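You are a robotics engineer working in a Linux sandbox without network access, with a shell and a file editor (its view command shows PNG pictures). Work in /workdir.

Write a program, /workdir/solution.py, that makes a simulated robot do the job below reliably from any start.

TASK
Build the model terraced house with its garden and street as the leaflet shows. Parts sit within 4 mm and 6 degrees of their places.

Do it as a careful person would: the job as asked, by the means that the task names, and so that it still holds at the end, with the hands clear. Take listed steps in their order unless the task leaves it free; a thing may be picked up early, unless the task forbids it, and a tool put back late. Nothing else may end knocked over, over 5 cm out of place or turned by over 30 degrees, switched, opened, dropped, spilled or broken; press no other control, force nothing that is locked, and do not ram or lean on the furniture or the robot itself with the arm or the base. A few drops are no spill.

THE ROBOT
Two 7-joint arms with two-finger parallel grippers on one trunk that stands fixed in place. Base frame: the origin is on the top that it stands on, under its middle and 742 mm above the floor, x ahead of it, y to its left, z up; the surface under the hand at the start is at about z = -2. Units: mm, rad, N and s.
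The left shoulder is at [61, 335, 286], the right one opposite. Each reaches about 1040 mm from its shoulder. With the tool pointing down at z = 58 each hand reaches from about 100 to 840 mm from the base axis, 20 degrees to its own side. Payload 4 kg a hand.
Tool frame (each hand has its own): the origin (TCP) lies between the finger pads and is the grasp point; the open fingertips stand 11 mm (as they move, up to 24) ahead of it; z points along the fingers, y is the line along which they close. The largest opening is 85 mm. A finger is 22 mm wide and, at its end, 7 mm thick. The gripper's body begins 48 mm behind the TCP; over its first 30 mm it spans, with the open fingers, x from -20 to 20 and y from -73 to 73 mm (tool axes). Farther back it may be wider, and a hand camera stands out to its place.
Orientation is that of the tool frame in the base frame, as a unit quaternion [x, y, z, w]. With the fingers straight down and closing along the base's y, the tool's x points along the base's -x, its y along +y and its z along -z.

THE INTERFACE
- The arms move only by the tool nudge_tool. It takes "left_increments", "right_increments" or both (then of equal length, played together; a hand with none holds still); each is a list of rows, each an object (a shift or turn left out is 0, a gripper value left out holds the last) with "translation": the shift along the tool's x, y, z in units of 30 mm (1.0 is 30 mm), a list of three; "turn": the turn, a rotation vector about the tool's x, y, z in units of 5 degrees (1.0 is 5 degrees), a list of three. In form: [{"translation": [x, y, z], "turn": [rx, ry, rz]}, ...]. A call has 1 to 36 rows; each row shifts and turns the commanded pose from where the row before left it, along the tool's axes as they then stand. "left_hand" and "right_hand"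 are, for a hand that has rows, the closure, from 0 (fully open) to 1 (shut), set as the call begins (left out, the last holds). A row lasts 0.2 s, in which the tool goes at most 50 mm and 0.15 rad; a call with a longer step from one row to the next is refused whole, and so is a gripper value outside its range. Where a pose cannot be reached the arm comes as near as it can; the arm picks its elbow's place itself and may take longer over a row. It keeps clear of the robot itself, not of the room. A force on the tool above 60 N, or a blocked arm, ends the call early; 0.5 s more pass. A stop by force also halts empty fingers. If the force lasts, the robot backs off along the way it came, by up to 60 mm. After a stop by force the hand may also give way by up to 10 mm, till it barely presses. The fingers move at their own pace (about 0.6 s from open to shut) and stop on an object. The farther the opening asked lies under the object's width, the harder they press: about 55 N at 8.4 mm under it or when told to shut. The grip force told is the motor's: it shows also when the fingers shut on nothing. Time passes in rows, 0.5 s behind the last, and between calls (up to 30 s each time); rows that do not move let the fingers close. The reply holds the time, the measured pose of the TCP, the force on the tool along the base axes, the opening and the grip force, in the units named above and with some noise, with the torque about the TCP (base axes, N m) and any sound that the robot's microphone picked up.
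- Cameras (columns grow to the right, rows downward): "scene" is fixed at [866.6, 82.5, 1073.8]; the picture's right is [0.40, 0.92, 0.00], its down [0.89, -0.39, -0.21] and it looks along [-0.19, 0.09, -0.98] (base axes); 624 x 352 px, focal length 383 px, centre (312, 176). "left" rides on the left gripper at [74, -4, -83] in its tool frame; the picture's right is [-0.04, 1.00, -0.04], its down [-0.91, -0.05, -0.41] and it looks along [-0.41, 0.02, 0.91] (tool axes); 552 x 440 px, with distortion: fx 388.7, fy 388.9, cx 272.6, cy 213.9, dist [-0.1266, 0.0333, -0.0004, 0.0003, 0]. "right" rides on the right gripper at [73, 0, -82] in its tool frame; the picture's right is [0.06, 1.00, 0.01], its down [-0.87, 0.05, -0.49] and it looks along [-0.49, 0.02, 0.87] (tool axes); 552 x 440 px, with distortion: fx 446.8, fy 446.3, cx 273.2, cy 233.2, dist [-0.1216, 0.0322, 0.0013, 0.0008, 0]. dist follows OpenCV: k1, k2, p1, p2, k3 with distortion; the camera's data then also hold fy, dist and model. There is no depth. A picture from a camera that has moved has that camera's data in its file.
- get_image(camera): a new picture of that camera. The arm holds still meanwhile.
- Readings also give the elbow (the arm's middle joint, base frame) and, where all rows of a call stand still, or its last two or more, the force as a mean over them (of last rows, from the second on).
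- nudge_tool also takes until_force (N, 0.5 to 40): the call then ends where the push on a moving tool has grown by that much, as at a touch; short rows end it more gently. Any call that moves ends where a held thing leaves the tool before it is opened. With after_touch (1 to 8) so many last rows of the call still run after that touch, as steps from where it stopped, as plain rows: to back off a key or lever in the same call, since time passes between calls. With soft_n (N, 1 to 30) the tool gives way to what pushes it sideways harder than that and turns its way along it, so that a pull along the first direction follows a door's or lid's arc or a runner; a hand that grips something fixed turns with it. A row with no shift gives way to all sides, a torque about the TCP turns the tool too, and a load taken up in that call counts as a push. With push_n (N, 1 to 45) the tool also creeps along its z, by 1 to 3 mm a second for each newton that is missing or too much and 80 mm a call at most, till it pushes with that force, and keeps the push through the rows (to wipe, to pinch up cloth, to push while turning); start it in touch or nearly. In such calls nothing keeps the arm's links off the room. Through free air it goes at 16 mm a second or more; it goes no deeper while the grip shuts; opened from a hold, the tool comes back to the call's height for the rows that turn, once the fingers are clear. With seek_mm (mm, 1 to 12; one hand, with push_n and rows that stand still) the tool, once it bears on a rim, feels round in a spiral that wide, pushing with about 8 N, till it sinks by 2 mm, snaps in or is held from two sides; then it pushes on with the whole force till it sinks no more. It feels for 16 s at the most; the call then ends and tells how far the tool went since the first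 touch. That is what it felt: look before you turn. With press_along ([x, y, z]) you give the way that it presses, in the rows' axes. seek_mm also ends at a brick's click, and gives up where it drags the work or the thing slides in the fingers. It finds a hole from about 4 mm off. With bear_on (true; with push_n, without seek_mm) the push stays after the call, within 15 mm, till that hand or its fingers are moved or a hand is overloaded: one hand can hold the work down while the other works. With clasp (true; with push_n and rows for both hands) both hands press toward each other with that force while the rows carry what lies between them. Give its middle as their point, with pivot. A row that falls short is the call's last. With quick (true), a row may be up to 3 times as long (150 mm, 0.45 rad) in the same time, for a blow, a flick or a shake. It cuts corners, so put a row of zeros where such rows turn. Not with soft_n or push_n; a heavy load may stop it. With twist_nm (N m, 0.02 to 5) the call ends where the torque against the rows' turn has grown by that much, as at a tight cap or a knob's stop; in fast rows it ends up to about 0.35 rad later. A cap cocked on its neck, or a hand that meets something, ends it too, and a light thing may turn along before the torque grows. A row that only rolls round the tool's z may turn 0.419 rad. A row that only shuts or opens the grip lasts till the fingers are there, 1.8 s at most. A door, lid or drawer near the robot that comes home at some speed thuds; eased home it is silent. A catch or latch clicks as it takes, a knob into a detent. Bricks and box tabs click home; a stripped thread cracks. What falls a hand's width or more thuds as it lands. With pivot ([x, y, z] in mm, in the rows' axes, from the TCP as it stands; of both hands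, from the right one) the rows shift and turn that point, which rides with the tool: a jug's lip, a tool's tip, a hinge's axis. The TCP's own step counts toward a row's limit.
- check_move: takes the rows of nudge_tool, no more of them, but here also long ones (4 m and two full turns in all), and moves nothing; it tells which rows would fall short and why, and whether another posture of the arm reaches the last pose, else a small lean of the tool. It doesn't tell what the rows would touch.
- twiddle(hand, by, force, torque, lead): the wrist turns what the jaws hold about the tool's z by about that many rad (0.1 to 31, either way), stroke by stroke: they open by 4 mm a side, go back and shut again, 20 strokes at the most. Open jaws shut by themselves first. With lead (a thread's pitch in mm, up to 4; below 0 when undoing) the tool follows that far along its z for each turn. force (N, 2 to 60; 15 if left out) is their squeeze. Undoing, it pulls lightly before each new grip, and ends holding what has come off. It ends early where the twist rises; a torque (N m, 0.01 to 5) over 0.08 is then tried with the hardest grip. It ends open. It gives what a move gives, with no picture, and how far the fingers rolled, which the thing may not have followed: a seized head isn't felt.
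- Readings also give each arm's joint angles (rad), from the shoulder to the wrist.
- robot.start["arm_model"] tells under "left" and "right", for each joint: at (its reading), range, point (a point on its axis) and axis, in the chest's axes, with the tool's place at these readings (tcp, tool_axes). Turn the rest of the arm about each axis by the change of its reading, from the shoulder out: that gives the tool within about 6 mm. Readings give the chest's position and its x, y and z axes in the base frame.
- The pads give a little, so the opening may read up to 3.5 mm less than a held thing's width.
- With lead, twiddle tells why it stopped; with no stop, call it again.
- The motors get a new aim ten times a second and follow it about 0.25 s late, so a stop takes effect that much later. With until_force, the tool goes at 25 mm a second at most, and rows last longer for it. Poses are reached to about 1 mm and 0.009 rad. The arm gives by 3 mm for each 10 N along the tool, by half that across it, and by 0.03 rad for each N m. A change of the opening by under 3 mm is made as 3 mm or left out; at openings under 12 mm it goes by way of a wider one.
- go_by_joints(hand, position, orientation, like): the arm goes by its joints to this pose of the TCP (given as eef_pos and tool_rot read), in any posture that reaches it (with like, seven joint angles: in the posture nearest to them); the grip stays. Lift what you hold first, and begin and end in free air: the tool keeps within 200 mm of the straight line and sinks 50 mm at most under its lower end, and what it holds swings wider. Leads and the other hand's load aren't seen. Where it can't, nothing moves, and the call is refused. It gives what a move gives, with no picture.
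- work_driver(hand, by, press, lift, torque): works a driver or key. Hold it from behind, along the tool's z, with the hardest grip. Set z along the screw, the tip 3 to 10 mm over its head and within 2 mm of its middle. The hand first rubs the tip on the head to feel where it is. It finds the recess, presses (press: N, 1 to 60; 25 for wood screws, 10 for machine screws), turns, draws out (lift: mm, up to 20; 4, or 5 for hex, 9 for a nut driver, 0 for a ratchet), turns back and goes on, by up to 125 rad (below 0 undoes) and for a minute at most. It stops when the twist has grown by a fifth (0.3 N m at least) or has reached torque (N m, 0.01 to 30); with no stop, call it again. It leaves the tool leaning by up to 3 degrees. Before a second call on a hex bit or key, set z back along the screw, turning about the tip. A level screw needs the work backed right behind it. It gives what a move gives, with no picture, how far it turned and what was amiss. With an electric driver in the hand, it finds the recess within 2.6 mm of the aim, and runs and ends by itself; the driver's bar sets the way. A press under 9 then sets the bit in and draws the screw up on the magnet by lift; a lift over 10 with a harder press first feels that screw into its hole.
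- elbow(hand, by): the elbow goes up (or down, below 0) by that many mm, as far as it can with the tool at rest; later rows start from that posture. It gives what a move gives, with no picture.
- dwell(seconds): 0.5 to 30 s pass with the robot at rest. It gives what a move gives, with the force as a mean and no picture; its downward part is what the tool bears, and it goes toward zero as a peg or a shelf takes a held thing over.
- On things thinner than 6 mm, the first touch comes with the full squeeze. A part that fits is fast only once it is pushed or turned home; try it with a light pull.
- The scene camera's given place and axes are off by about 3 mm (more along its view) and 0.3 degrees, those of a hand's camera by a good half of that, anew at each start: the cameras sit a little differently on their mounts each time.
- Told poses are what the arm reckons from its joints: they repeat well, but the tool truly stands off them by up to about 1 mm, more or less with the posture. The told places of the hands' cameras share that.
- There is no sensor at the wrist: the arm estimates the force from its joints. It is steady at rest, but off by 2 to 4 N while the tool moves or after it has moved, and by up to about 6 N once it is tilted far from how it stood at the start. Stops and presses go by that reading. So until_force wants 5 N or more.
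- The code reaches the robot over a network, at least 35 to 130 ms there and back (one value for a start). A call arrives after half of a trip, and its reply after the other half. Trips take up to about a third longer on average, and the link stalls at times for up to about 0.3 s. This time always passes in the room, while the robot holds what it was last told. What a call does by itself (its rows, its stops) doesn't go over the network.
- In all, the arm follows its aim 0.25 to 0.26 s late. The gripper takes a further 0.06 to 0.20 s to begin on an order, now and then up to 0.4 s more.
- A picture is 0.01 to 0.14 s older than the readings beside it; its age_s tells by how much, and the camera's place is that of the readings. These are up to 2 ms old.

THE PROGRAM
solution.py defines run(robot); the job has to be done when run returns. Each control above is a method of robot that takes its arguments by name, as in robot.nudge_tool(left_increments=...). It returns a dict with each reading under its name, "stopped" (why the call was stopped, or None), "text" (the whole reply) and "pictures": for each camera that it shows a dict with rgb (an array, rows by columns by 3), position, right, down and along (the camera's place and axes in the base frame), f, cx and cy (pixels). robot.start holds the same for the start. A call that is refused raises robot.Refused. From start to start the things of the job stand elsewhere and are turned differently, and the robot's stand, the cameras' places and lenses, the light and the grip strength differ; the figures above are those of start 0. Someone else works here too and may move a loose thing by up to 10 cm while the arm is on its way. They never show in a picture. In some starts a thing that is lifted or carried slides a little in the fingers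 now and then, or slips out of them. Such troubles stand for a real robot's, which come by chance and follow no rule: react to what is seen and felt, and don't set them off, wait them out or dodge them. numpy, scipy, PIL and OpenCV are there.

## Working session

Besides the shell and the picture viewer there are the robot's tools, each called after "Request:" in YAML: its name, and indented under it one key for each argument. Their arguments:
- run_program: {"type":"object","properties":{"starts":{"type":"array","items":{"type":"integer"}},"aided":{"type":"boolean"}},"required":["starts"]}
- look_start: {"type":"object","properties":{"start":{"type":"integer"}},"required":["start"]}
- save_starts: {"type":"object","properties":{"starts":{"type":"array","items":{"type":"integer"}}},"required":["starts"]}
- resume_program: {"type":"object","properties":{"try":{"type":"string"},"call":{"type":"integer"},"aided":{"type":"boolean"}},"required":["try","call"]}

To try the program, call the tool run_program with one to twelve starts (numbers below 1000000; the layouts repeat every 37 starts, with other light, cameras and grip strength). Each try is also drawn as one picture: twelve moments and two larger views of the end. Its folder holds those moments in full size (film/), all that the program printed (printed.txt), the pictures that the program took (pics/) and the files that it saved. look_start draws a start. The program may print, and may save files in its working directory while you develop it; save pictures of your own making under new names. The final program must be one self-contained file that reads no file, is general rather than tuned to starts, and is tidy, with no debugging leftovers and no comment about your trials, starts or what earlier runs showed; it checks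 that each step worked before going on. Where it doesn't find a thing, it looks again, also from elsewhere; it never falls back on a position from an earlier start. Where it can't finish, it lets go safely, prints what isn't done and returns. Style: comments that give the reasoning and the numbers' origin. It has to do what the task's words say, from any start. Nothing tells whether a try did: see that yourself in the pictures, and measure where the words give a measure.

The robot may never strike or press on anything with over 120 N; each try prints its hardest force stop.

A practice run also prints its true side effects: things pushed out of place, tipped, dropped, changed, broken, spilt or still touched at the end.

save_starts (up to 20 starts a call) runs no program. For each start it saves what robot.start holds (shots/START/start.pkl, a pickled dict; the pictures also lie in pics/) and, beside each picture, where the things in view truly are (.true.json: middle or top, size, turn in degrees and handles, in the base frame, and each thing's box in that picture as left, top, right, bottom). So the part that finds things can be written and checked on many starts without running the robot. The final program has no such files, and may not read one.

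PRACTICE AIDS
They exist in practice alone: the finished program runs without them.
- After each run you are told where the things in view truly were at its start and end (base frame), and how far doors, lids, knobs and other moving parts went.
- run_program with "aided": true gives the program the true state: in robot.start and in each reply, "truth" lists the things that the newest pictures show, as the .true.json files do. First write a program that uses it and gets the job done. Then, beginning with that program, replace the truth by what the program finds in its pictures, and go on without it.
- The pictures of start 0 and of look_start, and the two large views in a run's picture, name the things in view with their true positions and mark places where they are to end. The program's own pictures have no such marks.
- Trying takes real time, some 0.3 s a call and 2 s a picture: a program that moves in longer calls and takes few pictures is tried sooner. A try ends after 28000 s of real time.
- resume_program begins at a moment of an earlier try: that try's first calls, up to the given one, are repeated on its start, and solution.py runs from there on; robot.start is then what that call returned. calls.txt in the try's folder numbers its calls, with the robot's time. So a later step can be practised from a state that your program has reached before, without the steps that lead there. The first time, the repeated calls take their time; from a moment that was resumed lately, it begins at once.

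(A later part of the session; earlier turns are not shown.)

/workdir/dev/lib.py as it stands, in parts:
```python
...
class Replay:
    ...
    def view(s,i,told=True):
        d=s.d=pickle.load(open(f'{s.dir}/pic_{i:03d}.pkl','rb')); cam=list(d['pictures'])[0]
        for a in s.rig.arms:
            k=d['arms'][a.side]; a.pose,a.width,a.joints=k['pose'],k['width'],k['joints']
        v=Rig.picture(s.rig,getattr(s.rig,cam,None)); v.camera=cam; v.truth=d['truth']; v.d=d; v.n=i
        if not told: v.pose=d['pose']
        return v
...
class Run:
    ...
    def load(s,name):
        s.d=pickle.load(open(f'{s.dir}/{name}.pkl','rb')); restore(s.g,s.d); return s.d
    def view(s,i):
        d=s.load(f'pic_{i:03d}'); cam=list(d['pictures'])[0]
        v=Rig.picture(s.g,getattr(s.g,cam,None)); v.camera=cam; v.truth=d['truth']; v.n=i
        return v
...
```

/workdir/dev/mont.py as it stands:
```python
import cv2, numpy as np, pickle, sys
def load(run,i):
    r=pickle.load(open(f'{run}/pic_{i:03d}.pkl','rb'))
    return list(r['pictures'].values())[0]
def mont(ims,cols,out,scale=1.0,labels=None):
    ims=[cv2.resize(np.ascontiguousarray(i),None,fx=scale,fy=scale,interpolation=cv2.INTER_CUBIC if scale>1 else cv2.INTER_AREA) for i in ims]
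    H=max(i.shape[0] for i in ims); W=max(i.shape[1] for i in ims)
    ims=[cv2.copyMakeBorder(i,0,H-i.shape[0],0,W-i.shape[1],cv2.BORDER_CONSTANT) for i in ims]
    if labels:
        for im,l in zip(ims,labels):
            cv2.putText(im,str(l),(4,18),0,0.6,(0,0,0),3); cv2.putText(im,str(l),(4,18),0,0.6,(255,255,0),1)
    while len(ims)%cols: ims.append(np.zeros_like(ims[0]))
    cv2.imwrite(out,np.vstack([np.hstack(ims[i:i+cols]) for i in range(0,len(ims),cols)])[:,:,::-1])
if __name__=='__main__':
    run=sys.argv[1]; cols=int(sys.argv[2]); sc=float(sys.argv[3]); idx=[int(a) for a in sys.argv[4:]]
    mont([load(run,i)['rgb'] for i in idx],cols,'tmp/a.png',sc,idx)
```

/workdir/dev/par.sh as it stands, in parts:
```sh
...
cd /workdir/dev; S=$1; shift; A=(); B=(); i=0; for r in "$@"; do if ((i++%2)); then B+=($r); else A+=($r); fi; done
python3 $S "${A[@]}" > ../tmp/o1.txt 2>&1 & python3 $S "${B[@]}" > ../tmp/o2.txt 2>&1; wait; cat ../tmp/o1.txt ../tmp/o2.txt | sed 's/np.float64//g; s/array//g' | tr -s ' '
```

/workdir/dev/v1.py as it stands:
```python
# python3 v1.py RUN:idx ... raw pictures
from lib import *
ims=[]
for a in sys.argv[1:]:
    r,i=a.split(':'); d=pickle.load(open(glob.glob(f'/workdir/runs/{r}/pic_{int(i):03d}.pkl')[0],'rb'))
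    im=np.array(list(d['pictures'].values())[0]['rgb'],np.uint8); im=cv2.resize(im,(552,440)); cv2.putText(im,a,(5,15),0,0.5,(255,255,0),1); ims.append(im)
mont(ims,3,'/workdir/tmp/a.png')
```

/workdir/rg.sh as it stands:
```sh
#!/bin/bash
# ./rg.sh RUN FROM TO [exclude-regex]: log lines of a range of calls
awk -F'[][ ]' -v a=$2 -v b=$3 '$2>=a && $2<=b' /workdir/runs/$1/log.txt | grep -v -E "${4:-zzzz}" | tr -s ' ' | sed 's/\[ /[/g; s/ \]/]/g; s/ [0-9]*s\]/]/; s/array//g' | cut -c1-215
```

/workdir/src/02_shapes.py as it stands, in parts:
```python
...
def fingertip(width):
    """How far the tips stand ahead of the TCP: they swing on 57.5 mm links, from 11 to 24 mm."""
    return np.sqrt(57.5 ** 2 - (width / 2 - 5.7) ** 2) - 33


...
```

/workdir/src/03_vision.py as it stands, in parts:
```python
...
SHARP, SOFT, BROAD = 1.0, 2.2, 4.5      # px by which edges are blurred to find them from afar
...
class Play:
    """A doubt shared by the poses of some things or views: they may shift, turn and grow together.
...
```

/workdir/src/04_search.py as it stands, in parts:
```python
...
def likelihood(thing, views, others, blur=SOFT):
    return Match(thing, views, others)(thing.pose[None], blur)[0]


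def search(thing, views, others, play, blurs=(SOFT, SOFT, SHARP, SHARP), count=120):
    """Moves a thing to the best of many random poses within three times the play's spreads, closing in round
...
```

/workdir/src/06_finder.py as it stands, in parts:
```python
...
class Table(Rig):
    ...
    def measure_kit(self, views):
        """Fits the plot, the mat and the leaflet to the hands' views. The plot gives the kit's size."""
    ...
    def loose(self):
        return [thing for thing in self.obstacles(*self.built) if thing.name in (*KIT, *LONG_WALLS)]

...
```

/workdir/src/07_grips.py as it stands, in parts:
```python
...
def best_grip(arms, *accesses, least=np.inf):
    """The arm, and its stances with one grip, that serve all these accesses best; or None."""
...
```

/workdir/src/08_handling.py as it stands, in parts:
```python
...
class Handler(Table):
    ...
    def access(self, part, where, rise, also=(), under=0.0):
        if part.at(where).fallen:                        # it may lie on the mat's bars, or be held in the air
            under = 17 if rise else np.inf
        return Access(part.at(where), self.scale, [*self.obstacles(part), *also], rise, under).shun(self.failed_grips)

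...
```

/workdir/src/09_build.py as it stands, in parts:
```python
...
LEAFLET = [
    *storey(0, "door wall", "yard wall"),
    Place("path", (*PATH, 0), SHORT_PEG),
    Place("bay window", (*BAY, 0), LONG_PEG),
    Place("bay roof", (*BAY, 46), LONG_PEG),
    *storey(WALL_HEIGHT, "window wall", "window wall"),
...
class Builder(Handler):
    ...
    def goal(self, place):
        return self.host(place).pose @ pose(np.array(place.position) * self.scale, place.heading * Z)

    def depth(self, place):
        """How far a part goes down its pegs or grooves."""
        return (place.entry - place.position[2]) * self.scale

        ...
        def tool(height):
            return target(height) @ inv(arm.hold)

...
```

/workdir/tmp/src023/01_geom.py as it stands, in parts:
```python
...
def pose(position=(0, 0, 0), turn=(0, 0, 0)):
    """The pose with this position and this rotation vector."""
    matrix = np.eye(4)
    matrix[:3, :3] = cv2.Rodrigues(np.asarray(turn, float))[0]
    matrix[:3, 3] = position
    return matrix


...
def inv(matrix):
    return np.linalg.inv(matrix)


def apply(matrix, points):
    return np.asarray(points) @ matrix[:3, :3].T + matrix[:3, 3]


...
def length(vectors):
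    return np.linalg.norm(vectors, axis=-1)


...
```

```bash
cd /workdir; ./rg.sh 025_start21 660 1120 "watch|house|walls" | sed 's/np.float64//g; s/ side \[[^]]*\]//' | cut -c1-170 | head -110
```

```text
[663] hover 152 1.21 [-0.96 -0.24 0.] [0. -0. 0.26]
[666] ground -0.18
[668] shut 11.7 11.6 [0.78 0.41 0.42]
[671] MISHAP the railing has slipped out
[696] in place railing 153 0.04 [1.29 0.86 -2.4]
[722] find railing (([606.33, -30.15, 23.09]), ([0.02, -0.97, 0.24]), 0.87)
[722] == railing
[726] review railing 1.0 1.19 [-0.15 -0.16 0.21] 164
[726] plan left [683.34 151.7 18.36] w 12 tip [-38.24 0. 1.26] cost 0.03 0.66 z [0. 0. -1.]
[731] hover 165 0.89 [-1.62 1.84 0.] [0. 0. 0.03]
[734] ground -0.12
[736] shut 11.7 11.6 [0.09 -0.04 0.07]
[745] measure 166 part [0.03 0.54 0.58] [0.11 -0. 0.] host [-2.12 0.29 -0.64] -0.15 g [0.82 0.66 0.69 0.22 0.23] m [0.35 0.43 0.32 0.43]
[748] measure 168 part [0.03 0.4 0.68] [0.29 -0.01 0.] host [-0.12 -0.12 -0.07] 0.01 g [0.67 0.58 0.58 0.22 0.21] m [0.35 0.27 0.31 0.44]
[752] off [0.27 -0.35 -0.28] [-0.04 -0.49 -0.1]
[753] lower 14.3 left 13.1 [0.4 -0.3 1.5] [0.4 -1.]
[757] measure 170 part [0.04 0.41 0.69] [0.33 -0.01 0.] host [0.22 0.04 0.04] -0.06 g [0.71 0.6 0.6 0.26 0.26] m [0.35 0.29 0.34 0.43]
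[760] off [0.12 -0.32 -0.02] [0.01 -0.01 -0.04]
[761] lower 14.5 left 13.1 [0.3 -0.3 1.1] [0. -0.4]
[765] measure 172 part [0.05 0.56 0.61] [0.44 -0.02 0.] host [-0.05 0.19 0.05] 0.03 g [0.71 0.61 0.61 0.24 0.21] m [0.34 0.31 0.32 0.42]
[766] off [0.05 1.82 0.25] [0.12 -0.01 -0.07]
[767] lower 14.7 left 12.8 [0.1 0.2 0.9] [0.1 -0.4]
[771] measure 174 part [0.04 0.44 0.88] [0.6 -0.02 0.] host [-0.17 -0.2 -0.16] -0.01 g [0.69 0.59 0.58 0.18 0.19] m [0.32 0.3 0.31 0.45]
[772] off [-0.09 -1.49 0.27] [0.27 -0.01 -0.06]
[773] lower 14.6 left 13.0 [0.6 -0.4 0.8] [0.3 -0.1]
[781] measure 176 part [0.06 0.82 0.36] [0.38 -0.01 0.] host [0.41 0.31 -0.1] 0.01 g [0.75 0.63 0.64 0.14 0.14] m [0.33 0.36 0.33 0.51]
[784] measure 178 part [0.07 0.92 0.33] [0.55 -0.02 0.] host [-0.33 -0.42 0.22] 0.02 g [0.71 0.62 0.6 0.14 0.13] m [0.32 0.35 0.3 0.52]
[788] off [-0.38 -0.25 0.24] [-0.02 0.23 -0.09]
[789] lower 14.8 left 12.3 [-0.7 -0.6 1.] [-0.2 0.1]
[793] measure 180 part [0.07 0.87 0.5] [0.7 -0.02 0.] host [0.3 0.26 0.11] -0.07 g [0.68 0.62 0.6 0.08 0.09] m [0.32 0.33 0.31 0.53]
[796] off [-0.93 -0.3 0.2] [0.13 -0.1 -0.02]
[797] lower 14.7 left 12.2 [-1. 0.1 1.1] [0.5 -1.]
[801] measure 182 part [0.06 0.79 0.74] [0.9 -0.03 -0.] host [-0.15 -0.28 -0.03] 0.04 g [0.71 0.63 0.63 0.14 0.13] m [0.31 0.38 0.29 0.5]
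[802] off [1.3 0.41 -0.03] [0.01 0.23 -0.06]
[803] lower 14.5 left 12.9 [-0.6 -0.5 1.5] [0.6 -0.8]
[807] measure 184 part [0.04 0.72 0.85] [0.94 -0.02 0.] host [-0.35 0.07 0.04] 0.05 g [0.68 0.61 0.63 0.13 0.13] m [0.3 0.38 0.28 0.53]
[808] off [0.73 2.44 0.43] [-0.11 -0.1 -0.27]
[809] lower 15.1 left 12.7 [-0.3 -0.3 0.9] [-0.1 -0.2]
[813] measure 186 part [0.06 0.72 0.97] [1.13 -0.04 -0.] host [0.16 -0.14 0.06] 0.01 g [0.71 0.59 0.57 0.09 0.1] m [0.28 0.37 0.28 0.5]
[814] off [-0.3 -2.14 0.73] [0. -0.02 0.21]
[815] lower 15.3 left 12.3 [0.1 -0.2 1.2] [0.6 -0.9]
[823] measure 188 part [0.06 0.67 1.26] [1.41 -0.04 0.] host [0.35 0.19 -0.29] 0.04 g [0.79 0.62 0.6 0.34 0.32] m [0.33 0.37 0.33 0.38]
[826] measure 190 part [0.06 0.68 1.26] [1.5 -0.06 -0.01] host [-0.21 0.22 -0.08] -0.15 g [0.65 0.57 0.56 0.25 0.23] m [0.3 0.31 0.3 0.38]
[826] off [0.14 -0.09 -0.46] [0.13 0.21 -0.17]
[827] lower 14.0 left 13.0 [-0.1 0.5 0.9] [0.6 -0.9]
[831] measure 192 part [0.07 0.69 1.42] [1.74 -0.06 0.] host [0.25 -0.04 -0.04] 0.04 g [0.73 0.58 0.58 0.23 0.22] m [0.31 0.28 0.29 0.39]
[833] off [-1.31 1.79 0.28] [0.28 -0.03 0.2]
[834] lower 14.7 left 12.8 [0.2 -0.1 0.9] [0.6 -0.8]
[838] measure 194 part [0.08 0.93 1.29] [1.82 -0.06 0.] host [-0.09 0.12 -0.11] 0.02 g [0.63 0.51 0.54 0.19 0.21] m [0.33 0.28 0.33 0.42]
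[841] off [0.93 -1.58 -0.02] [-0.21 0.21 -0.23]
[842] lower 14.7 left 13.3 [-1. -0.1 1.] [0.6 -1.1]
[846] measure 196 part [0.08 0.8 1.53] [2. -0.07 0.] host [-0.14 0.05 -0.06] 0.03 g [0.72 0.52 0.49 0.2 0.16] m [0.3 0.29 0.3 0.39]
[847] off [1.26 1.55 -0.1] [0.3 -0.12 -0.25]
[848] lower 14.3 left 13.1 [-0.2 -0.1 0.8] [0.1 -0.7]
[852] measure 198 part [0.07 0.93 1.35] [1.93 -0.05 0.01] host [0.25 0.17 -0.19] -0.09 g [0.61 0.56 0.54 0.21 0.2] m [0.32 0.3 0.32 0.36]
[855] off [-0.7 -1.36 -0.59] [-0.1 -0.27 -0.]
[856] lower 14.0 left 12.9 [-0.7 -0.3 1.2] [0.6 -0.9]
[860] measure 200 part [0.08 0.82 1.56] [2.06 -0.07 -0.] host [0.25 -0.12 -0.12] 0.02 g [0.63 0.52 0.48 0.21 0.17] m [0.3 0.28 0.31 0.39]
[863] off [-2.46 0.02 -0.52] [-0.21 0.13 -0.03]
[864] lower 14.2 left 12.8 [-0.5 0. 1.] [0.5 -0.4]
[868] measure 202 part [0.08 0.85 1.69] [2.28 -0.08 0.01] host [0.03 0.12 -0.12] 0.01 g [0.64 0.5 0.53 0.19 0.17] m [0.29 0.3 0.3 0.42]
[870] off [2.23 -0.09 0.14] [0.01 -0.2 -0.03]
[871] lower 14.7 left 13.7 [-0.6 0. 0.9] [0.3 -0.7]
[872] MISHAP the railing does not go in
[903] lower 19.9 left -0.5 [-0.4 -0.2 0.8] [0. 0.3]
[934] find railing (([443.33, 254.33, 18.27]), ([0., 0., 1.]), 1.05)
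[934] == railing
[938] review railing 1.0 1.16 [0. 0. 0.] 215
[938] plan left [443.33 254.33 18.36] w 12 tip [39.09 0. 2.06] cost 0.06 0.55 z [-0. -0.09 -1.]
[943] hover 216 1.12 [-1.59 -0.02 0.] [0. 0. 0.03]
[946] ground -0.09
[948] shut 11.7 11.6 [0.38 0.27 -0.23]
[951] MISHAP the railing has slipped out
[1003] find railing (([462.65, 324.86, 7.29]), ([0. , -1. , -0.05]), 0.91)
[1003] == railing
[1007] review railing 1.0 0.03 [0.54 1.18 0.71] 228
[1029] find railing (([600.59, -24.35, 22.31]), ([0.03, -0.99, 0.16]), 0.83)
[1033] review railing 1.0 0.81 [0.25 0.03 -0.17] 234
[1033] shift railing [577.24 262.36 9.79] [-0.97 0.17 0.16] left
[1040] hover 235 0.74 [0.14 0.7 0.] [0. -0. 1.98]
[1043] shut 65.5 65.5 [-0.2 0.11 0.09]
[1049] lower 19.8 left -0.0 [0.4 -1.2 -0.5] [0.1 -0.3]
[1059] review railing 1.0 0.74 [0.18 -0.49 -0.28] 236
[1059] shift railing [560.56 245.13 2.95] [0. 0. 1.] left
[1064] hover 237 0.58 [-1.14 -0.52 0.] [0. 0. -1.85]
[1067] shut 65.5 65.5 [0.27 -0.4 0.44]
[1072] lower 20.1 left -1.6 [0.1 -0.1 2.1] [0.6 0.3]
[1082] review railing 1.0 1.12 [0.84 -1.57 0.02] 238
[1082] plan left [560.56 245.13 18.36] w 65 tip [0. 9.54 3.01] cost 0.08 0.62 z [-0.17 0.01 -0.98]
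[1087] hover 239 0.96 [0.21 -0.39 0.] [0. 0. 1.98]
[1090] ground -0.04
[1092] shut 65.5 65.5 [0.15 -0.21 0.08]
[1100] measure 240 part [-0.11 -0.06 0.48] [-0.01 -0.5 0.] host [-1.73 0.92 -0.63] 0.06 g [0.77 0.48 0.66 0.04 0.15] m [0.35 0.36 0.46 0.38]
[1103] measure 242 part [-0.08 -0.07 0.39] [-0.02 -0.7 0.] host [-0.27 0.07 -0.29] -0.06 g [0.73 0.53 0.64 0.1 0.08] m [0.37 0.32 0.48 0.37]
[1103] off [0.07 0.41 0.03] [-0.07 -0.15 -0.25]
[1105] lower 14.6 left 0.8 [1.3 0.1 0.9] [-0.3 -0.2]
[1109] in place railing 244 0.72 [-0.4 0.43 0.8]
[1114] == railing
[1118] review railing 1.0 0.96 [-0.58 -0.59 1.01] 246
[1118] shift railing [453.55 264.24 9.39] [-0.81 -0.58 -0.05] left
```

```bash
cd /workdir/dev && python3 v1.py 025_start21:160 025_start21:167 025_start21:177; cd ..; ./rg.sh 025_start21 940 1003 | cut -c1-150; grep -E "^(669|670|671|949|950|951) " runs/025_start21/moves.txt | cut -c1-260
```

```text
[943] hover 216 1.12 [-1.59 -0.02 0.] [0. 0. 0.03]
[946] ground -0.09
[948] shut 11.7 11.6 [0.38 0.27 -0.23]
[951] MISHAP the railing has slipped out
[977] house 217 0.58 [0.32 -0. 1.1]
[1003] find railing (([462.65, 324.86, 7.29]), ([0. , -1. , -0.05]), 0.91)
[1003] walls []
[1003] == railing
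669 1123.6 nudge l 8 {} [687.7, 286.6, 59.7] F [-0.3, -1.1, 0.1] w 11.7 32.0 q [-0.26  0.95 -0.42  1.29  0.17  0.8   0.87]  
670 1127.1 nudge l 1 {} [687.6, 286.8, 59.7] F [-0.5, -0.9, 0.1] w 11.7 31.8 q [-0.26  0.95 -0.42  1.29  0.17  0.8   0.88]  
671 1133.3 nudge l 32 {} [580.1, -58.9, 94.9] F [0.1, -0.6, 0.1] w 0.0 25.7 q [ 0.81  1.15  0.33  0.63 -0.11  1.52 -2.19] stopped in row 28 (left hand): the held thing left the tool; the commanded pose is now the measured one 
949 1508.8 nudge l 7 {} [443.8, 291.3, 59.5] F [0.6, 0.2, -0.8] w 11.7 31.6 q [-0.22  0.65 -0.55  2.02  0.68  0.68  0.82]  
950 1510.5 nudge l 1 {} [443.6, 291.2, 59.1] F [0.7, 0.3, -0.8] w 11.7 32.1 q [-0.22  0.66 -0.55  2.02  0.68  0.67  0.82]  
951 1512.8 nudge l 36 {} [462.4, 242.8, 229.8] F [-0.3, 1.1, 0.7] w 0.0 23.5 q [-0.21  0.41 -0.65  1.7   0.34  1.16  0.65] stopped in row 10 (left hand): the held thing left the tool; the commanded pose is now the measured one ['heard: thud']
```

View /workdir/tmp/a.png

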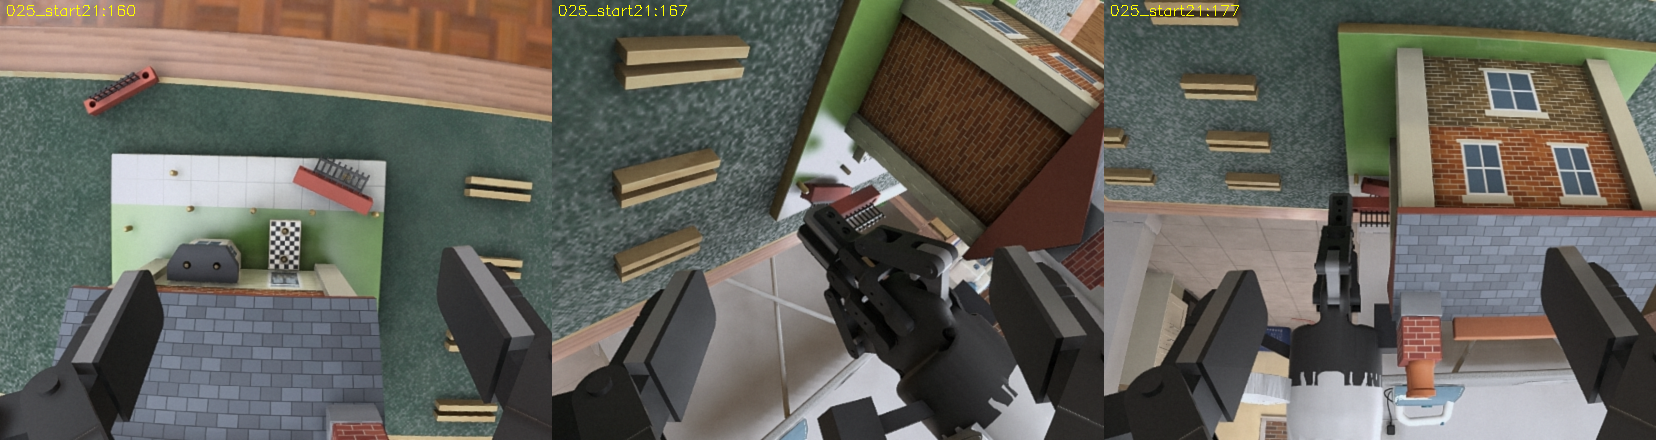

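```bash
cd /workdir; cat src/05_arms.py
```

```text
# ---------------------------------------------------------------------------------------------
# The arms
# ---------------------------------------------------------------------------------------------

class Mishap(Exception):
    """A step has gone wrong; it can be tried again after a fresh look."""


def line(start, end, step=40.0, laps=0):
    """Poses, a row apart, along a straight line. The tool's z swings the shortest way while the
    tool rolls about it, with `laps` full turns added."""
    axis = np.cross(start[:3, 2], end[:3, 2])
    swing = unit(axis) * np.arctan2(length(axis), start[:3, 2] @ end[:3, 2])
    roll = turn_between(pose(turn=swing) @ start, end) @ end[:3, 2] + 2 * np.pi * laps
    shift = end[:3, 3] - start[:3, 3]
    count = int(np.ceil(max(length(shift) / step, np.hypot(length(swing), roll) / 0.14, 1)))
    shares = np.arange(1, count + 1)[:, None] / count
    path = poses(np.zeros(3), shares * swing) @ start @ poses(np.zeros(3), shares * roll * Z)
    path[:, :3, 3] = start[:3, 3] + shares * shift
    return list(path)


def pointing(position, z_axis, x_hint):
    """The pose with this z axis whose x axis is nearest to the hint."""
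    y_axis = unit(np.cross(z_axis, x_hint))
    return frame(position, np.cross(y_axis, unit(z_axis)), y_axis, unit(z_axis))


class Arm:
    """One arm: its readings, its kinematics, its camera and what it holds."""

    def __init__(self, side, start):
        self.side, told = side, start["arm_model"][side]
        chest = frame(start["chest position"], *start["chest axes"])
        self.zero, self.limits = np.array(told["at"]), np.array(told["range"]).T
        self.points, self.axes = apply(chest, told["point"]), unit(rotate(chest, told["axis"]))
        self.tool = squared(chest @ frame(told["tcp"], *told["tool_axes"]))
        self.shoulder, self.wrist = self.points[1], apply(inv(self.tool), self.points[5])
        bones = length(np.diff(self.points[[1, 3, 5]], axis=0))
        self.span = bones.sum() - 12                     # the elbow stays bent by some 20 degrees
        self.links = [Shape([(turned([(52, -45), (52, bone + 45)], sides=8), "white")], pitch=50) for bone in bones]
        # At rest the elbow is up, the wrist in the middle of its range, the hand high on its own side.
        self.rest = np.array([0.3 * np.sign(self.shoulder[1] * self.axes[0, 2]), 0.3, 0, 1.42, 0, 1.42, 0])
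        self.home = self.forward(self.rest)[0]
        self.mount = inv(self.tool) @ View(start["pictures"][side]).pose
        self.aside = 560.0                               # how far out to the side its joints may go
        self.partner = []                                # the other arm's hand and links when it is at rest
        self.asked = WIDEST                              # the opening that the fingers drive to
        self.load = self.source = None                   # the part held, and the pose it was taken from
        self.grip = self.hold = None                     # its pose in the tool frame: as planned, as measured
        self.read(start)

    def read(self, reply):
        turn = Rotation.from_quat(reply[self.side + "_tool_rot"]).as_rotvec()
        self.pose = pose(reply[self.side + "_eef_pos"], turn)
        self.joints = np.array(reply[self.side + "_joint angles"])
        self.width, self.force = reply[self.side + "_width"], np.array(reply[self.side + "_ft_force"])

    def forward(self, joints):
        """The tool's pose, a point on each joint's axis, and those axes."""
        turns = poses(np.zeros(3), self.axes * (joints - self.zero)[:, None])
        turns[:, :3, 3] = self.points - (turns[:, :3, :3] @ self.points[..., None])[..., 0]
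        chain = np.array(list(itertools.accumulate(turns, np.matmul)))
        points, axes = (chain[:, :3, :3] @ np.dstack([self.points, self.axes])).transpose(2, 0, 1)
        return chain[-1] @ self.tool, points + chain[:, :3, 3], axes

    def stretch(self, tools):
        """By how much the wrist would lie beyond the arm's span; negative within it."""
        return length(tools[..., :3, :3] @ self.wrist + tools[..., :3, 3] - self.shoulder) - self.span

    def slack(self, joints):
        """How near a joint comes to its limit."""
        return np.minimum(joints - self.limits[0], self.limits[1] - joints).min()

    def follow(self, joints, path):
        """The joint angles along a path, or None where the arm cannot follow it. Like the robot, this
        changes the angles as little as it can."""
        if self.stretch(np.array(path)).max() > 2:
            return None
        # An arm that has ended up beyond these margins may stay as far beyond them on its way out.
        slack, aside = min(0.05, self.slack(joints) - 0.02), max(self.aside, np.abs(self.forward(joints)[1][:, 1]).max() + 5)
        postures = []
        for target in path:
            for _ in range(8):
                tool, points, axes = self.forward(joints)
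                miss = np.r_[(target - tool)[:3, 3] / 1000, turn_between(tool, target)]
                rates = np.vstack([np.cross(axes, tool[:3, 3] - points).T / 1000, axes.T])
                joints = joints + rates.T @ np.linalg.solve(rates @ rates.T + 1e-5 * np.eye(6), miss)
                if length(miss) < 0.01:
                    break
            if length(miss) >= 0.01 or self.slack(joints) < slack or np.abs(points[:, 1]).max() > aside:
                return None
            postures.append(joints)
        return postures

    def postures(self, tools):
        """The joint angles at these poses when the arm comes to them from rest, or None."""
        for laps in (0, 1, -1):
            path = [self.within_reach(tool) for tool in line(self.home, tools[0], laps=laps)[2::3]] + tools
            postures = self.follow(self.rest, path)
            if postures:
                return np.array(postures[-len(tools):])
        return None

    def strain(self, tools, things):
        """A cost for how near the joints are to their limits at these poses; infinite if the arm cannot
        get there, or would touch the other arm, or a thing with its links."""
        postures = self.postures(tools)
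        if postures is None:
            return np.inf
        links = self.body(tools[-1], postures[-1])[1:3]
        if any(link.gap(things, 25) < 20 for link in links) or any(
                piece.gap(self.partner, 40) < 35 for piece in self.body(tools[0], postures[0])[:3]):
            return np.inf
        slack = self.slack(postures)
        return (max(0.4 - slack, 0) / 0.3) ** 2 + (max(0.2 - slack, 0) / 0.08) ** 2

    def hand(self, tool=None, width=None):
        return Thing("hand", hand_shape(round(self.width if width is None else width)),
                     self.pose if tool is None else tool)

    def body(self, tool=None, joints=None):
        """The hand, the two long links and the load, now or at another pose."""
        hand = self.hand(tool)
        ends = self.forward(self.joints if joints is None else joints)[1][[1, 3, 5]]
        links = [Thing("link", link, pointing(a, b - a, Y)) for link, a, b in zip(self.links, ends, ends[1:])]
        return [hand, *links] + ([self.load.at(hand.pose @ self.hold)] if self.load else [])

    def unload(self):
        """Notes that the load is no longer held, and returns it."""
        part, self.load = self.load, None
        part.pose = self.pose @ self.hold
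        return part

    def within_reach(self, tool):
        """The pose, drawn level toward the shoulder as far as the arm's span needs."""
        inward = pose(5 * unit((self.shoulder - tool[:3, 3]) * (1, 1, 0)))
        for _ in range(80):
            tool = inward @ tool if self.stretch(tool) > -5 else tool
        return tool

    def trim_camera(self, view):
        """Corrects the camera's told place, which is off by up to 4 mm, by where it sees the pads."""
        # The told axes are a little off too. At rest the hand faces the other way than at the start, and
        # the mean of the two tellings is better than either.
        self.mount[:3, :3] = (pose(turn=turn_between(self.mount, inv(self.pose) @ view.told) / 2) @ self.mount)[:3, :3]
        pads, view.hands, view.pose = Thing("pads", pads_shape(self.width), self.pose), [], self.pose @ self.mount
        search(pads, [view], [], Play([], self.pose, 2, 0), (BROAD, BROAD, SOFT, SOFT, SHARP, SHARP), 300)
        fit([pads], [view], [Play([pads], self.pose, 2, 0)], reaches=(3, 2, 2, 1.5))
        self.mount = inv(pads.pose) @ view.pose

    def looking(self, eye, target, heading):
        """The tool pose that puts the camera at `eye`, with the target a little above the picture's
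        middle (clear of the fingers) and the picture's top toward `heading`."""
        camera = pointing(eye, target - eye, np.cross(target - eye, heading)) @ pose(turn=-4 * DEG * X)
        return camera @ inv(self.mount)


class Rig:
    """Both arms, moving among the things that are known."""

    ROOM = 14.0                                          # mm kept clear on the way
    CEILING = 115.0                                      # clears any loose part, wherever it may have been put

    def __init__(self, robot):
        self.robot, self.things = robot, []
        self.arms = self.left, self.right = Arm("left", robot.start), Arm("right", robot.start)
        for arm in self.arms:
            self.other(arm).partner = arm.body(arm.home, arm.rest)

    def other(self, arm):
        return self.left if arm is self.right else self.right

    def obstacles(self, *but):
        return [thing for thing in self.things if thing not in (*but, self.left.load, self.right.load)]

    def note(self, reply):
        for arm in self.arms:
            arm.read(reply)
        return reply["stopped"]

    def picture(self, arm=None):
        """A new view from an arm's camera, or from the scene camera."""
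        camera = arm.side if arm else "scene"
        view = View(self.robot.get_image(camera=camera)["pictures"][camera])
        if arm:
            view.arm, view.pose = arm, arm.pose @ arm.mount
            view.hands = [arm.hand(), *self.other(arm).body()[:3]]
        else:
            view.hands = [*self.left.body()[:3], *self.right.body()[:3]]
        return view

    def move(self, arm, path, **options):
        """Takes the tool through the poses, a row each. Returns why it stopped early, or None."""
        steps = [inv(a) @ b for a, b in zip([arm.pose, *path], path)]
        rows = [{"translation": (step[:3, 3] / 30).tolist(),
                 "turn": (turn_between(np.eye(4), step) / (5 * DEG)).tolist()} for step in steps]
        for first in range(0, len(rows), 36):
            stopped = self.note(self.robot.nudge_tool(**{arm.side + "_increments": rows[first:first + 36]}, **options))
            if arm.load and (arm.width < arm.asked + 1.5 or "left the tool" in (stopped or "")):
                raise Mishap(f"the {arm.unload().name} has slipped out")
            if stopped:
                return stopped
        return None

    def settle(self, arm, goal):
        """Takes the tool to a pose nearby as exactly as it goes, which is to about half a millimetre. On each
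        base axis the arm saves up steps of under 1 mm or half a degree, so it goes by a pose aside on all."""
        if not near(arm.pose, goal, 3, 2):
            self.move(arm, line(arm.pose, goal, 5) + [goal], until_force=8)
        for _ in range(4):
            turn = turn_between(arm.pose, goal)
            askew, off = np.abs(turn).max() > 0.3 * DEG, length((arm.pose - goal)[:3, 3] * (1, 1, 0.4)) > 0.55
            if not (askew or off) or not near(arm.pose, goal, 3, 2):
                return
            end = about(goal, -turn * (not askew))
            aside = pose((2.3, 2.3, 2.3)) @ about(end, np.full(3, 1.1 * DEG * askew))
            self.move(arm, [aside, aside, end, end, end])

    def set_width(self, arm, width):
        arm.asked = float(np.clip(width, 0, WIDEST))
        self.move(arm, [arm.pose], **{arm.side + "_hand": 1 - arm.asked / WIDEST})

    def room(self, arm, tool, joints):
        """The narrowest gap, up to ROOM, between an arm, with its load, and the things and the other arm."""
        things, partner, gap = self.obstacles(), self.other(arm).body(), self.ROOM
        for piece in arm.body(tool, joints):
            # The robot's own guard keeps the arms farther apart than they need be.
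            gap = piece.gap(partner, piece.gap(things, gap) + 15) - 15
        return gap

    def way_out(self, arm, tool, joints, headroom):
        """The nearest pose with room all round, and overhead, that a straight line reaches without closing in
        on anything."""
        here = self.room(arm, tool, joints)
        ways = [Z, -tool[:3, 2], *unit(ring(1, 1, sides=8)[1:]), *unit(ring(1, 0.3, sides=8)[1:])]
        for distance, way in itertools.product((0, 15, 30, 55, 90, 140, 200), ways):
            out = pose(distance * way) @ tool
            if (arm.stretch(out) < 0
                    and all(self.room(arm, raised(out, up), joints) >= self.ROOM for up in range(0, headroom + 1, 15))
                    and all(self.room(arm, step, joints) > min(here, 4) - 0.7 for step in line(tool, out, 7))):
                return out
        return None

    def route(self, arm, goal, headroom):
        """A clear path to a pose: slowly out of and into tight spots and, in between, straight or else up,
        across and down, as low as will do."""
        arrival = arm.postures([goal])
        if arrival is None or self.room(arm, goal, arrival[0]) < 1:
            return None
        first, last = self.way_out(arm, arm.pose, arm.joints, headroom), self.way_out(arm, goal, arrival[0], headroom)
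        if first is None or last is None:
            return None
        ways, lowest = [[first, last]], max(first[2, 3], last[2, 3])
        heights = [*np.arange(lowest, max(lowest + 60, 430), 50), *np.arange(lowest - 60, 100, -60)]
        for height, upright in itertools.product(heights, (False, True)):
            ends = [pointing(end[:3, 3], -Z, end[:3, 0]) if upright else end for end in (first, last)]
            ways.append([arm.within_reach(raised(end, max(height - end[2, 3], 0))) for end in ends])

        def leg(start, end, step=40, laps=0):
            # The arm follows late and cuts corners, so the path rests for a row at each.
            return line(start, end, step, laps) + [end] if laps or not near(start, end, 0.1, 0.1) else []

        def clear(tool, joints):
            afield = min(length((tool - end)[:2, 3]) for end in (first, last)) > 60
            low = min(piece.corners[:, 2].min() for piece in arm.body(tool, joints)) < self.CEILING
            return not (afield and low) and self.room(arm, tool, joints) > self.ROOM - 2

        # The wrist is to roll the way round that leaves it some slack for the next move.
        for slack, (up, over), laps in itertools.product((min(arm.slack(arrival) - 0.1, 0.3), 0), ways, (0, 1, -1)):
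            out, across = leg(arm.pose, first, 12), [first] + leg(first, up) + leg(up, over, laps=laps) + leg(over, last, 30)
            path = out + across + leg(last, goal, 10)
            postures = arm.follow(arm.joints, path)
            if postures and arm.slack(postures[-1]) > slack:
                checks = [(tool, joints) for a, b, joints in zip(across, across[1:], postures[len(out) + 1:])
                          for tool in line(a, b, 14)]
                if all(clear(tool, joints) for tool, joints in checks[::4] + checks):
                    return path
        return None

    def travel(self, arm, goal):
        """Takes the tool to a pose by a clear path. Says whether it got there."""
        path = self.route(arm, goal, 0) or self.route(arm, goal, 150)
        if not path:
            return False
        # Rows are steps from the pose as read, so errors add up: the last stretch starts from a new reading.
        far = max([0] + [i for i, tool in enumerate(path[:-1]) if tool is path[i - 1]])
        return not any(self.move(arm, part) for part in (path[:far + 1], path[far + 1:])) and near(arm.pose, goal, 4, 2)

    def straighten(self, arm):
        """Goes to the rest posture by the joints, out of whatever posture the arm is in."""
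        self.note(self.robot.go_by_joints(hand=arm.side, position=arm.home[:3, 3].tolist(), like=arm.rest.tolist(),
                                          orientation=Rotation.from_matrix(arm.home[:3, :3]).as_quat().tolist()))

    def park(self, arm):
        """Takes an arm to rest. Its elbow wanders over many moves, and is put back here."""
        parked = near(arm.pose, arm.home, 10, 3) or self.travel(arm, arm.home)
        if parked and np.abs(arm.joints - arm.rest).max() > 0.3:
            self.straighten(arm)
        if parked and not arm.load and arm.width < WIDEST - 3:
            self.set_width(arm, WIDEST)                  # out of the camera's way
        return parked

    def clear_away(self):
        """Takes both arms to rest. One that finds no clear way feels its way upward first."""
        for _ in range(6):
            stuck = [arm for arm in 2 * self.arms if not self.park(arm)]
            for arm in [arm for arm in self.arms if stuck.count(arm) == 2]:
                if arm.pose[2, 3] > 330:
                    self.straighten(arm)
                else:
                    higher = pointing(arm.pose[:3, 3] + 70 * Z, 2 * arm.pose[:3, 2] - Z, arm.pose[:3, 0])
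                    self.move(arm, line(arm.pose, arm.within_reach(higher), 5), until_force=8)

    def go(self, arm, goal):
        """Takes the tool to a pose; where there is no way, first the other arm goes to rest, then this one."""
        if not (self.travel(arm, goal) or self.park(self.other(arm)) and self.travel(arm, goal)
                or self.park(arm) and self.travel(arm, goal)):
            dump(self, "route", arm=arm.side, goal=goal)  # DEV
            raise Mishap(f"there is no clear way for the {arm.side} arm")

    def look_down(self, arm, target, height):
        """A view of a point from above; the camera leans from the robot's side where it has to."""
        outward = unit((target - arm.shoulder) * (1, 1, 0))
        for _ in range(2):
            for back, higher in itertools.product((0, 50, 100, 160, 230), (0, 60, 120)):
                eye = target + (height + higher) * Z - back * outward
                if self.travel(arm, arm.looking(eye, target, X + outward * back / 50)):
                    self.move(arm, [arm.pose])
                    return self.picture(arm)
            self.clear_away()
        return None

    def nearer_arm(self, point):
        return min(self.arms, key=lambda arm: length(arm.shoulder - point) + 1000 * bool(arm.load))

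    def look_round(self, centre, radius):
        """Five views from above that together cover a circle."""
        arm, targets = self.nearer_arm(centre), centre + ring(radius * 0.55, 0, sides=5)[:-1]
        views = [self.look_down(arm, target, 260 + radius / 2) for target in targets]
        self.clear_away()
        return [view for view in views if view] or [self.picture()]
```

```bash
cd /workdir/dev; ls ../runs/025_start21/step_* | tr '\n' ' ' | sed 's/..\/runs\/025_start21\///g'; cat > ../tmp/q3.py <<'E'
import lib
from lib import *
for a in sys.argv[1:]:
    run,c=a.split(':'); r=Run(run); r.load('step_'+c); g=r.g; place=[p for p in LEAFLET if p not in g.built.values()][0]
    g.failed_grips=[]
    parts=[p for p in g.loose() if p.name==place.name]
    for wide in (0,1):
        placing=g.access(parts[0],g.goal(place),g.depth(place)+g.HOVER)
        placing.poorness=np.where((placing.widths>30)==wide,placing.poorness,np.inf)
        for acc in [[]]+[[g.access(p,p.pose,g.LIFT)] for p in parts]:
            t0=time.time(); pl=best_grip(g.arms,placing,*acc)
            if pl:
                st=pl.stances[0]; print(a,place.name,wide,len(acc),pl.arm.side,round(pl.cost,2),[round(s.cost,2) for s in pl.stances],'tip',apply(inv(st.hold),fingertip(st.width)*Z),st.tool[:3,2],round(time.time()-t0))
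            else: print(a,wide,None)
E
python3 - 025_start21:934 025_start21:722 < ../tmp/q3.py; cd ..; grep -h -A3 "== railing" runs/02[35]_*/log.txt | grep plan | tr -s ' ' | cut -d']' -f3- | cut -c1-80 | sort | uniq | awk '{printf "%s | ", $0} END {print ""}' | cut -c1-3000; grep -c "slipped" runs/0{19,23,25}_*/log.txt | grep -v ":0"; grep -h "slipped" runs/0{19,23,25}_*/log.txt | cut -d']' -f2 | sort | uniq -c
```

```text
step_1003.pkl step_1114.pkl step_1200.pkl step_1235.pkl step_125.pkl step_1273.pkl step_163.pkl step_219.pkl step_256.pkl step_290.pkl step_326.pkl step_362.pkl step_398.pkl step_433.pkl step_474.pkl step_509.pkl step_549.pkl step_583.pkl step_620.pkl step_654.pkl step_722.pkl step_87.pkl step_934.pkl 025_start21:934 railing 0 0 right 0.82 [np.float64(0.3)] tip [5.73 0.   3.95] [ 0.01  0.26 -0.97] 0
025_start21:934 0 None
025_start21:934 railing 0 1 left 1.09 [np.float64(0.45), np.float64(0.11)] tip [5.81 0.   4.25] [ 0.01  0.26 -0.97] 0
025_start21:934 railing 1 0 right 1.65 [np.float64(0.4)] tip [0.   9.54 3.01] [-0.17  0.01 -0.98] 1
025_start21:934 1 None
025_start21:934 railing 1 1 left 1.94 [np.float64(0.61), np.float64(0.08)] tip [0.   9.54 3.01] [-0.17  0.01 -0.98] 0
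025_start21:722 railing 0 0 right 2.79 [np.float64(0.66)] tip [-38.24   0.     1.26] [ 0.  0. -1.] 2
025_start21:722 railing 0 1 left 2.83 [np.float64(0.66), np.float64(0.03)] tip [-38.24   0.     1.26] [ 0.  0. -1.] 0
025_start21:722 0 None
025_start21:722 1 None
025_start21:722 1 None
025_start21:722 1 None
 w 11 tip [-5.69 0. 3.95] cost 0.14 0.44 z [ 0. 0.26 -0.97] |  w 11 tip [-5.69 0. 4.09] cost 0.13 0.55 z [-0.04 0.26 -0.97] |  w 11 tip [5.58 0. 3.95] cost 0.14 0.22 z [ 0.07 0.25 -0.97] |  w 11 tip [5.6 0. 3.95] cost 0.14 0.23 z [ 0.04 0.26 -0.97] |  w 11 tip [5.65 0. 3.95] cost 0.14 0.26 z [ 0.02 0.26 -0.97] |  w 11 tip [5.66 0. 3.95] cost 0.14 0.27 z [-0. 0.26 -0.97] |  w 11 tip [5.68 0. 3.95] cost 0.14 0.28 z [ 0.07 0.25 -0.97] |  w 12 tip [-0.43 0. 4.59] cost 0.09 0.5 z [ 0.02 0.26 -0.97] |  w 12 tip [-20.46 0. 2.52] cost 0.02 0.7 z [ 0. 0.09 -1. ] |  w 12 tip [-38.24 0. 1.26] cost 0.03 0.66 z [ 0. 0. -1.] |  w 12 tip [-5.77 0. 3.95] cost 0.14 0.33 z [ 0.03 0.26 -0.97] |  w 12 tip [-5.79 0. 3.41] cost 0.06 0.9 z [-0. 0.17 -0.98] |  w 12 tip [-5.8 0. 3.95] cost 0.14 0.43 z [-0.25 0.05 -0.97] |  w 12 tip [-5.81 0. 4.25] cost 0.11 0.49 z [-0.01 0.26 -0.97] |  w 12 tip [0.16 0. 5.83] cost 0.16 0.38 z [-0.01 0.34 -0.94] |  w 12 tip [39.09 0. 2.06] cost 0.06 0.55 z [-0. -0.09 -1. ] |  w 12 tip [5.74 0. 3.95] cost 0.14 0.31 z [-0.03 0.26 -0.97] |  w 12 tip [5.78 0. 3.95] cost 0.14 0.34 z [-0.26 -0.04 -0.97] |  w 12 tip [5.81 0. 4.25] cost 0.11 0.43 z [ 0.01 0.26 -0.97] |  w 12 tip [6.1 0. 4.88] cost 0.09 0.44 z [ 0.02 0.26 -0.97] |  w 63 tip [0. 9.4 3.01] cost 0.06 0.69 z [-0.17 0.04 -0.98] |  w 63 tip [0. 9.42 3.01] cost 0.14 0.66 z [-0.17 0.02 -0.98] |  w 64 tip [0. 2.38 5.75] cost 0.34 0.58 z [-0.42 0.04 -0.91] |  w 64 tip [0. 9.47 3.01] cost 0.14 0.54 z [-0.17 -0.03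 -0.98] |  w 64 tip [0. 9.49 3.01] cost 0.07 0.87 z [-0.17 -0. -0.98] |  w 65 tip [0. 9.5 3.01] cost 0.06 0.48 z [-0.17 0.05 -0.98] |  w 65 tip [0. 9.51 3.01] cost 0.2 0.46 z [-0.17 0. -0.98] |  w 65 tip [0. 9.54 3.01] cost 0.08 0.4 z [-0.17 -0.01 -0.98] |  w 66 tip [0. 4.3 4.86] cost 0.2 0.75 z [-0.34 0.04 -0.94] |  w 66 tip [0. 9.56 3.01] cost 0.06 0.37 z [-0.17 -0.02 -0.98] |  w 66 tip [0. 9.58 3.01] cost 0.07 0.36 z [-0.17 0.01 -0.98] |  w 67 tip [0. 9.6 3.01] cost 0.07 0.3 z [ 0.02 -0.17 -0.98] |  w 67 tip [0. 9.6 3.01] cost 0.22 0.31 z [-0.17 -0. -0.98] |  w 67 tip [0. 9.61 3.01] cost 0.15 0.29 z [-0.03 -0.17 -0.98] |  w 67 tip [0. 9.62 3.01] cost 0.1 0.36 z [-0.17 0. -0.98] |  w 67 tip [0. 9.64 3.01] cost 0.07 0.54 z [-0.17 -0.01 -0.98] |  w 68 tip [0. 9.66 3.01] cost 0.56 0.27 z [-0.17 0.02 -0.98] | 
runs/019_start39/log.txt:1
runs/023_start83/log.txt:1
runs/023_start84/log.txt:2
runs/025_start13/log.txt:1
runs/025_start14/log.txt:4
runs/025_start19/log.txt:2
runs/025_start21/log.txt:2
      1  MISHAP the door wall has slipped out
      5  MISHAP the plain wall has slipped out
      1  MISHAP the pot has slipped out
      4  MISHAP the railing has slipped out
      1  MISHAP the window wall has slipped out
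      1  MISHAP the yard wall has slipped out
```

```bash
cd /workdir/dev; cat trace.py | sed -n 1,200p | grep -n -A14 "def dump\|def restore" | head -50; cat > ../tmp/q4.py <<'E'
import lib
from lib import *
r=Run('025_start19'); g=r.g
V=[]
for i in range(21,42):
    v=r.view(i); print(i,v.camera,len(g.things),end=' | ')
    if v.camera!='scene' and len(g.things)==3: V.append(v)
r.load(f'pic_{V[-1].n:03d}'); print(); print(g.mat.pose[:3,3],g.mat.pose[:2,0],g.mat.name,g.scale, length(g.mat.pose[:3,0]))
g.measure_kit(V); print(g.mat.pose[:3,3],g.mat.pose[:2,0],likelihood(g.mat,V,[g.plot]))
for k in range(3):
    t0=time.time(); search(g.mat,V,[g.plot],Play([],g.mat.pose,(6,6,0),(0,0,0.8)),(BROAD,BROAD,SOFT,SOFT,SHARP,SHARP),300); print(g.mat.pose[:3,3],g.mat.pose[:2,0],likelihood(g.mat,V,[g.plot]),time.time()-t0)
E
python3 - < ../tmp/q4.py
```

```text
29:def dump(g,tag,**k): _pk.dump(dict(**state(g),**k),open(f"{tag}_{_S['c']}.pkl",'wb'))
30-_run=run
31-def run(robot):
32-    _pk.dump(robot.start,open('start.pkl','wb')); _S['truth']=robot.start.get('truth')
33-    try: _run(_Spy(robot))
34-    except Exception: log(_tb.format_exc()); print(_tb.format_exc()[-90:])
35-    print(f"real {_tm.time()-_T0:.0f} cpu {_tm.process_time():.0f} sim {_S['t']:.0f} pics {_S['n']}")
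21 scene 23 | 22 right 3 | 23 right 3 | 24 right 3 | 25 right 3 | 26 right 3 | 27 right 3 | 28 right 3 | 29 right 3 | 30 right 3 | 31 left 3 | 32 left 3 | 33 left 3 | 34 left 3 | 35 left 3 | 36 left 3 | 37 left 3 | 38 left 3 | 39 left 3 | 40 right 24 | 41 right 24 | 
[626.9   56.7    2.37] [-0.02  1.  ] bare mat 0.9562 1.0032258263371023
[592.03  57.21   5.52] [-0.02  1.  ] 0.30148277387752426
[584.69  59.04   5.52] [-0.  1.] 0.5709215390006973 0.32469868659973145
[584.68  59.04   5.52] [-0.  1.] 0.5717149567633688 0.3232839107513428
[584.68  59.04   5.52] [-0.  1.] 0.5717149567633688 0.3036777973175049
```

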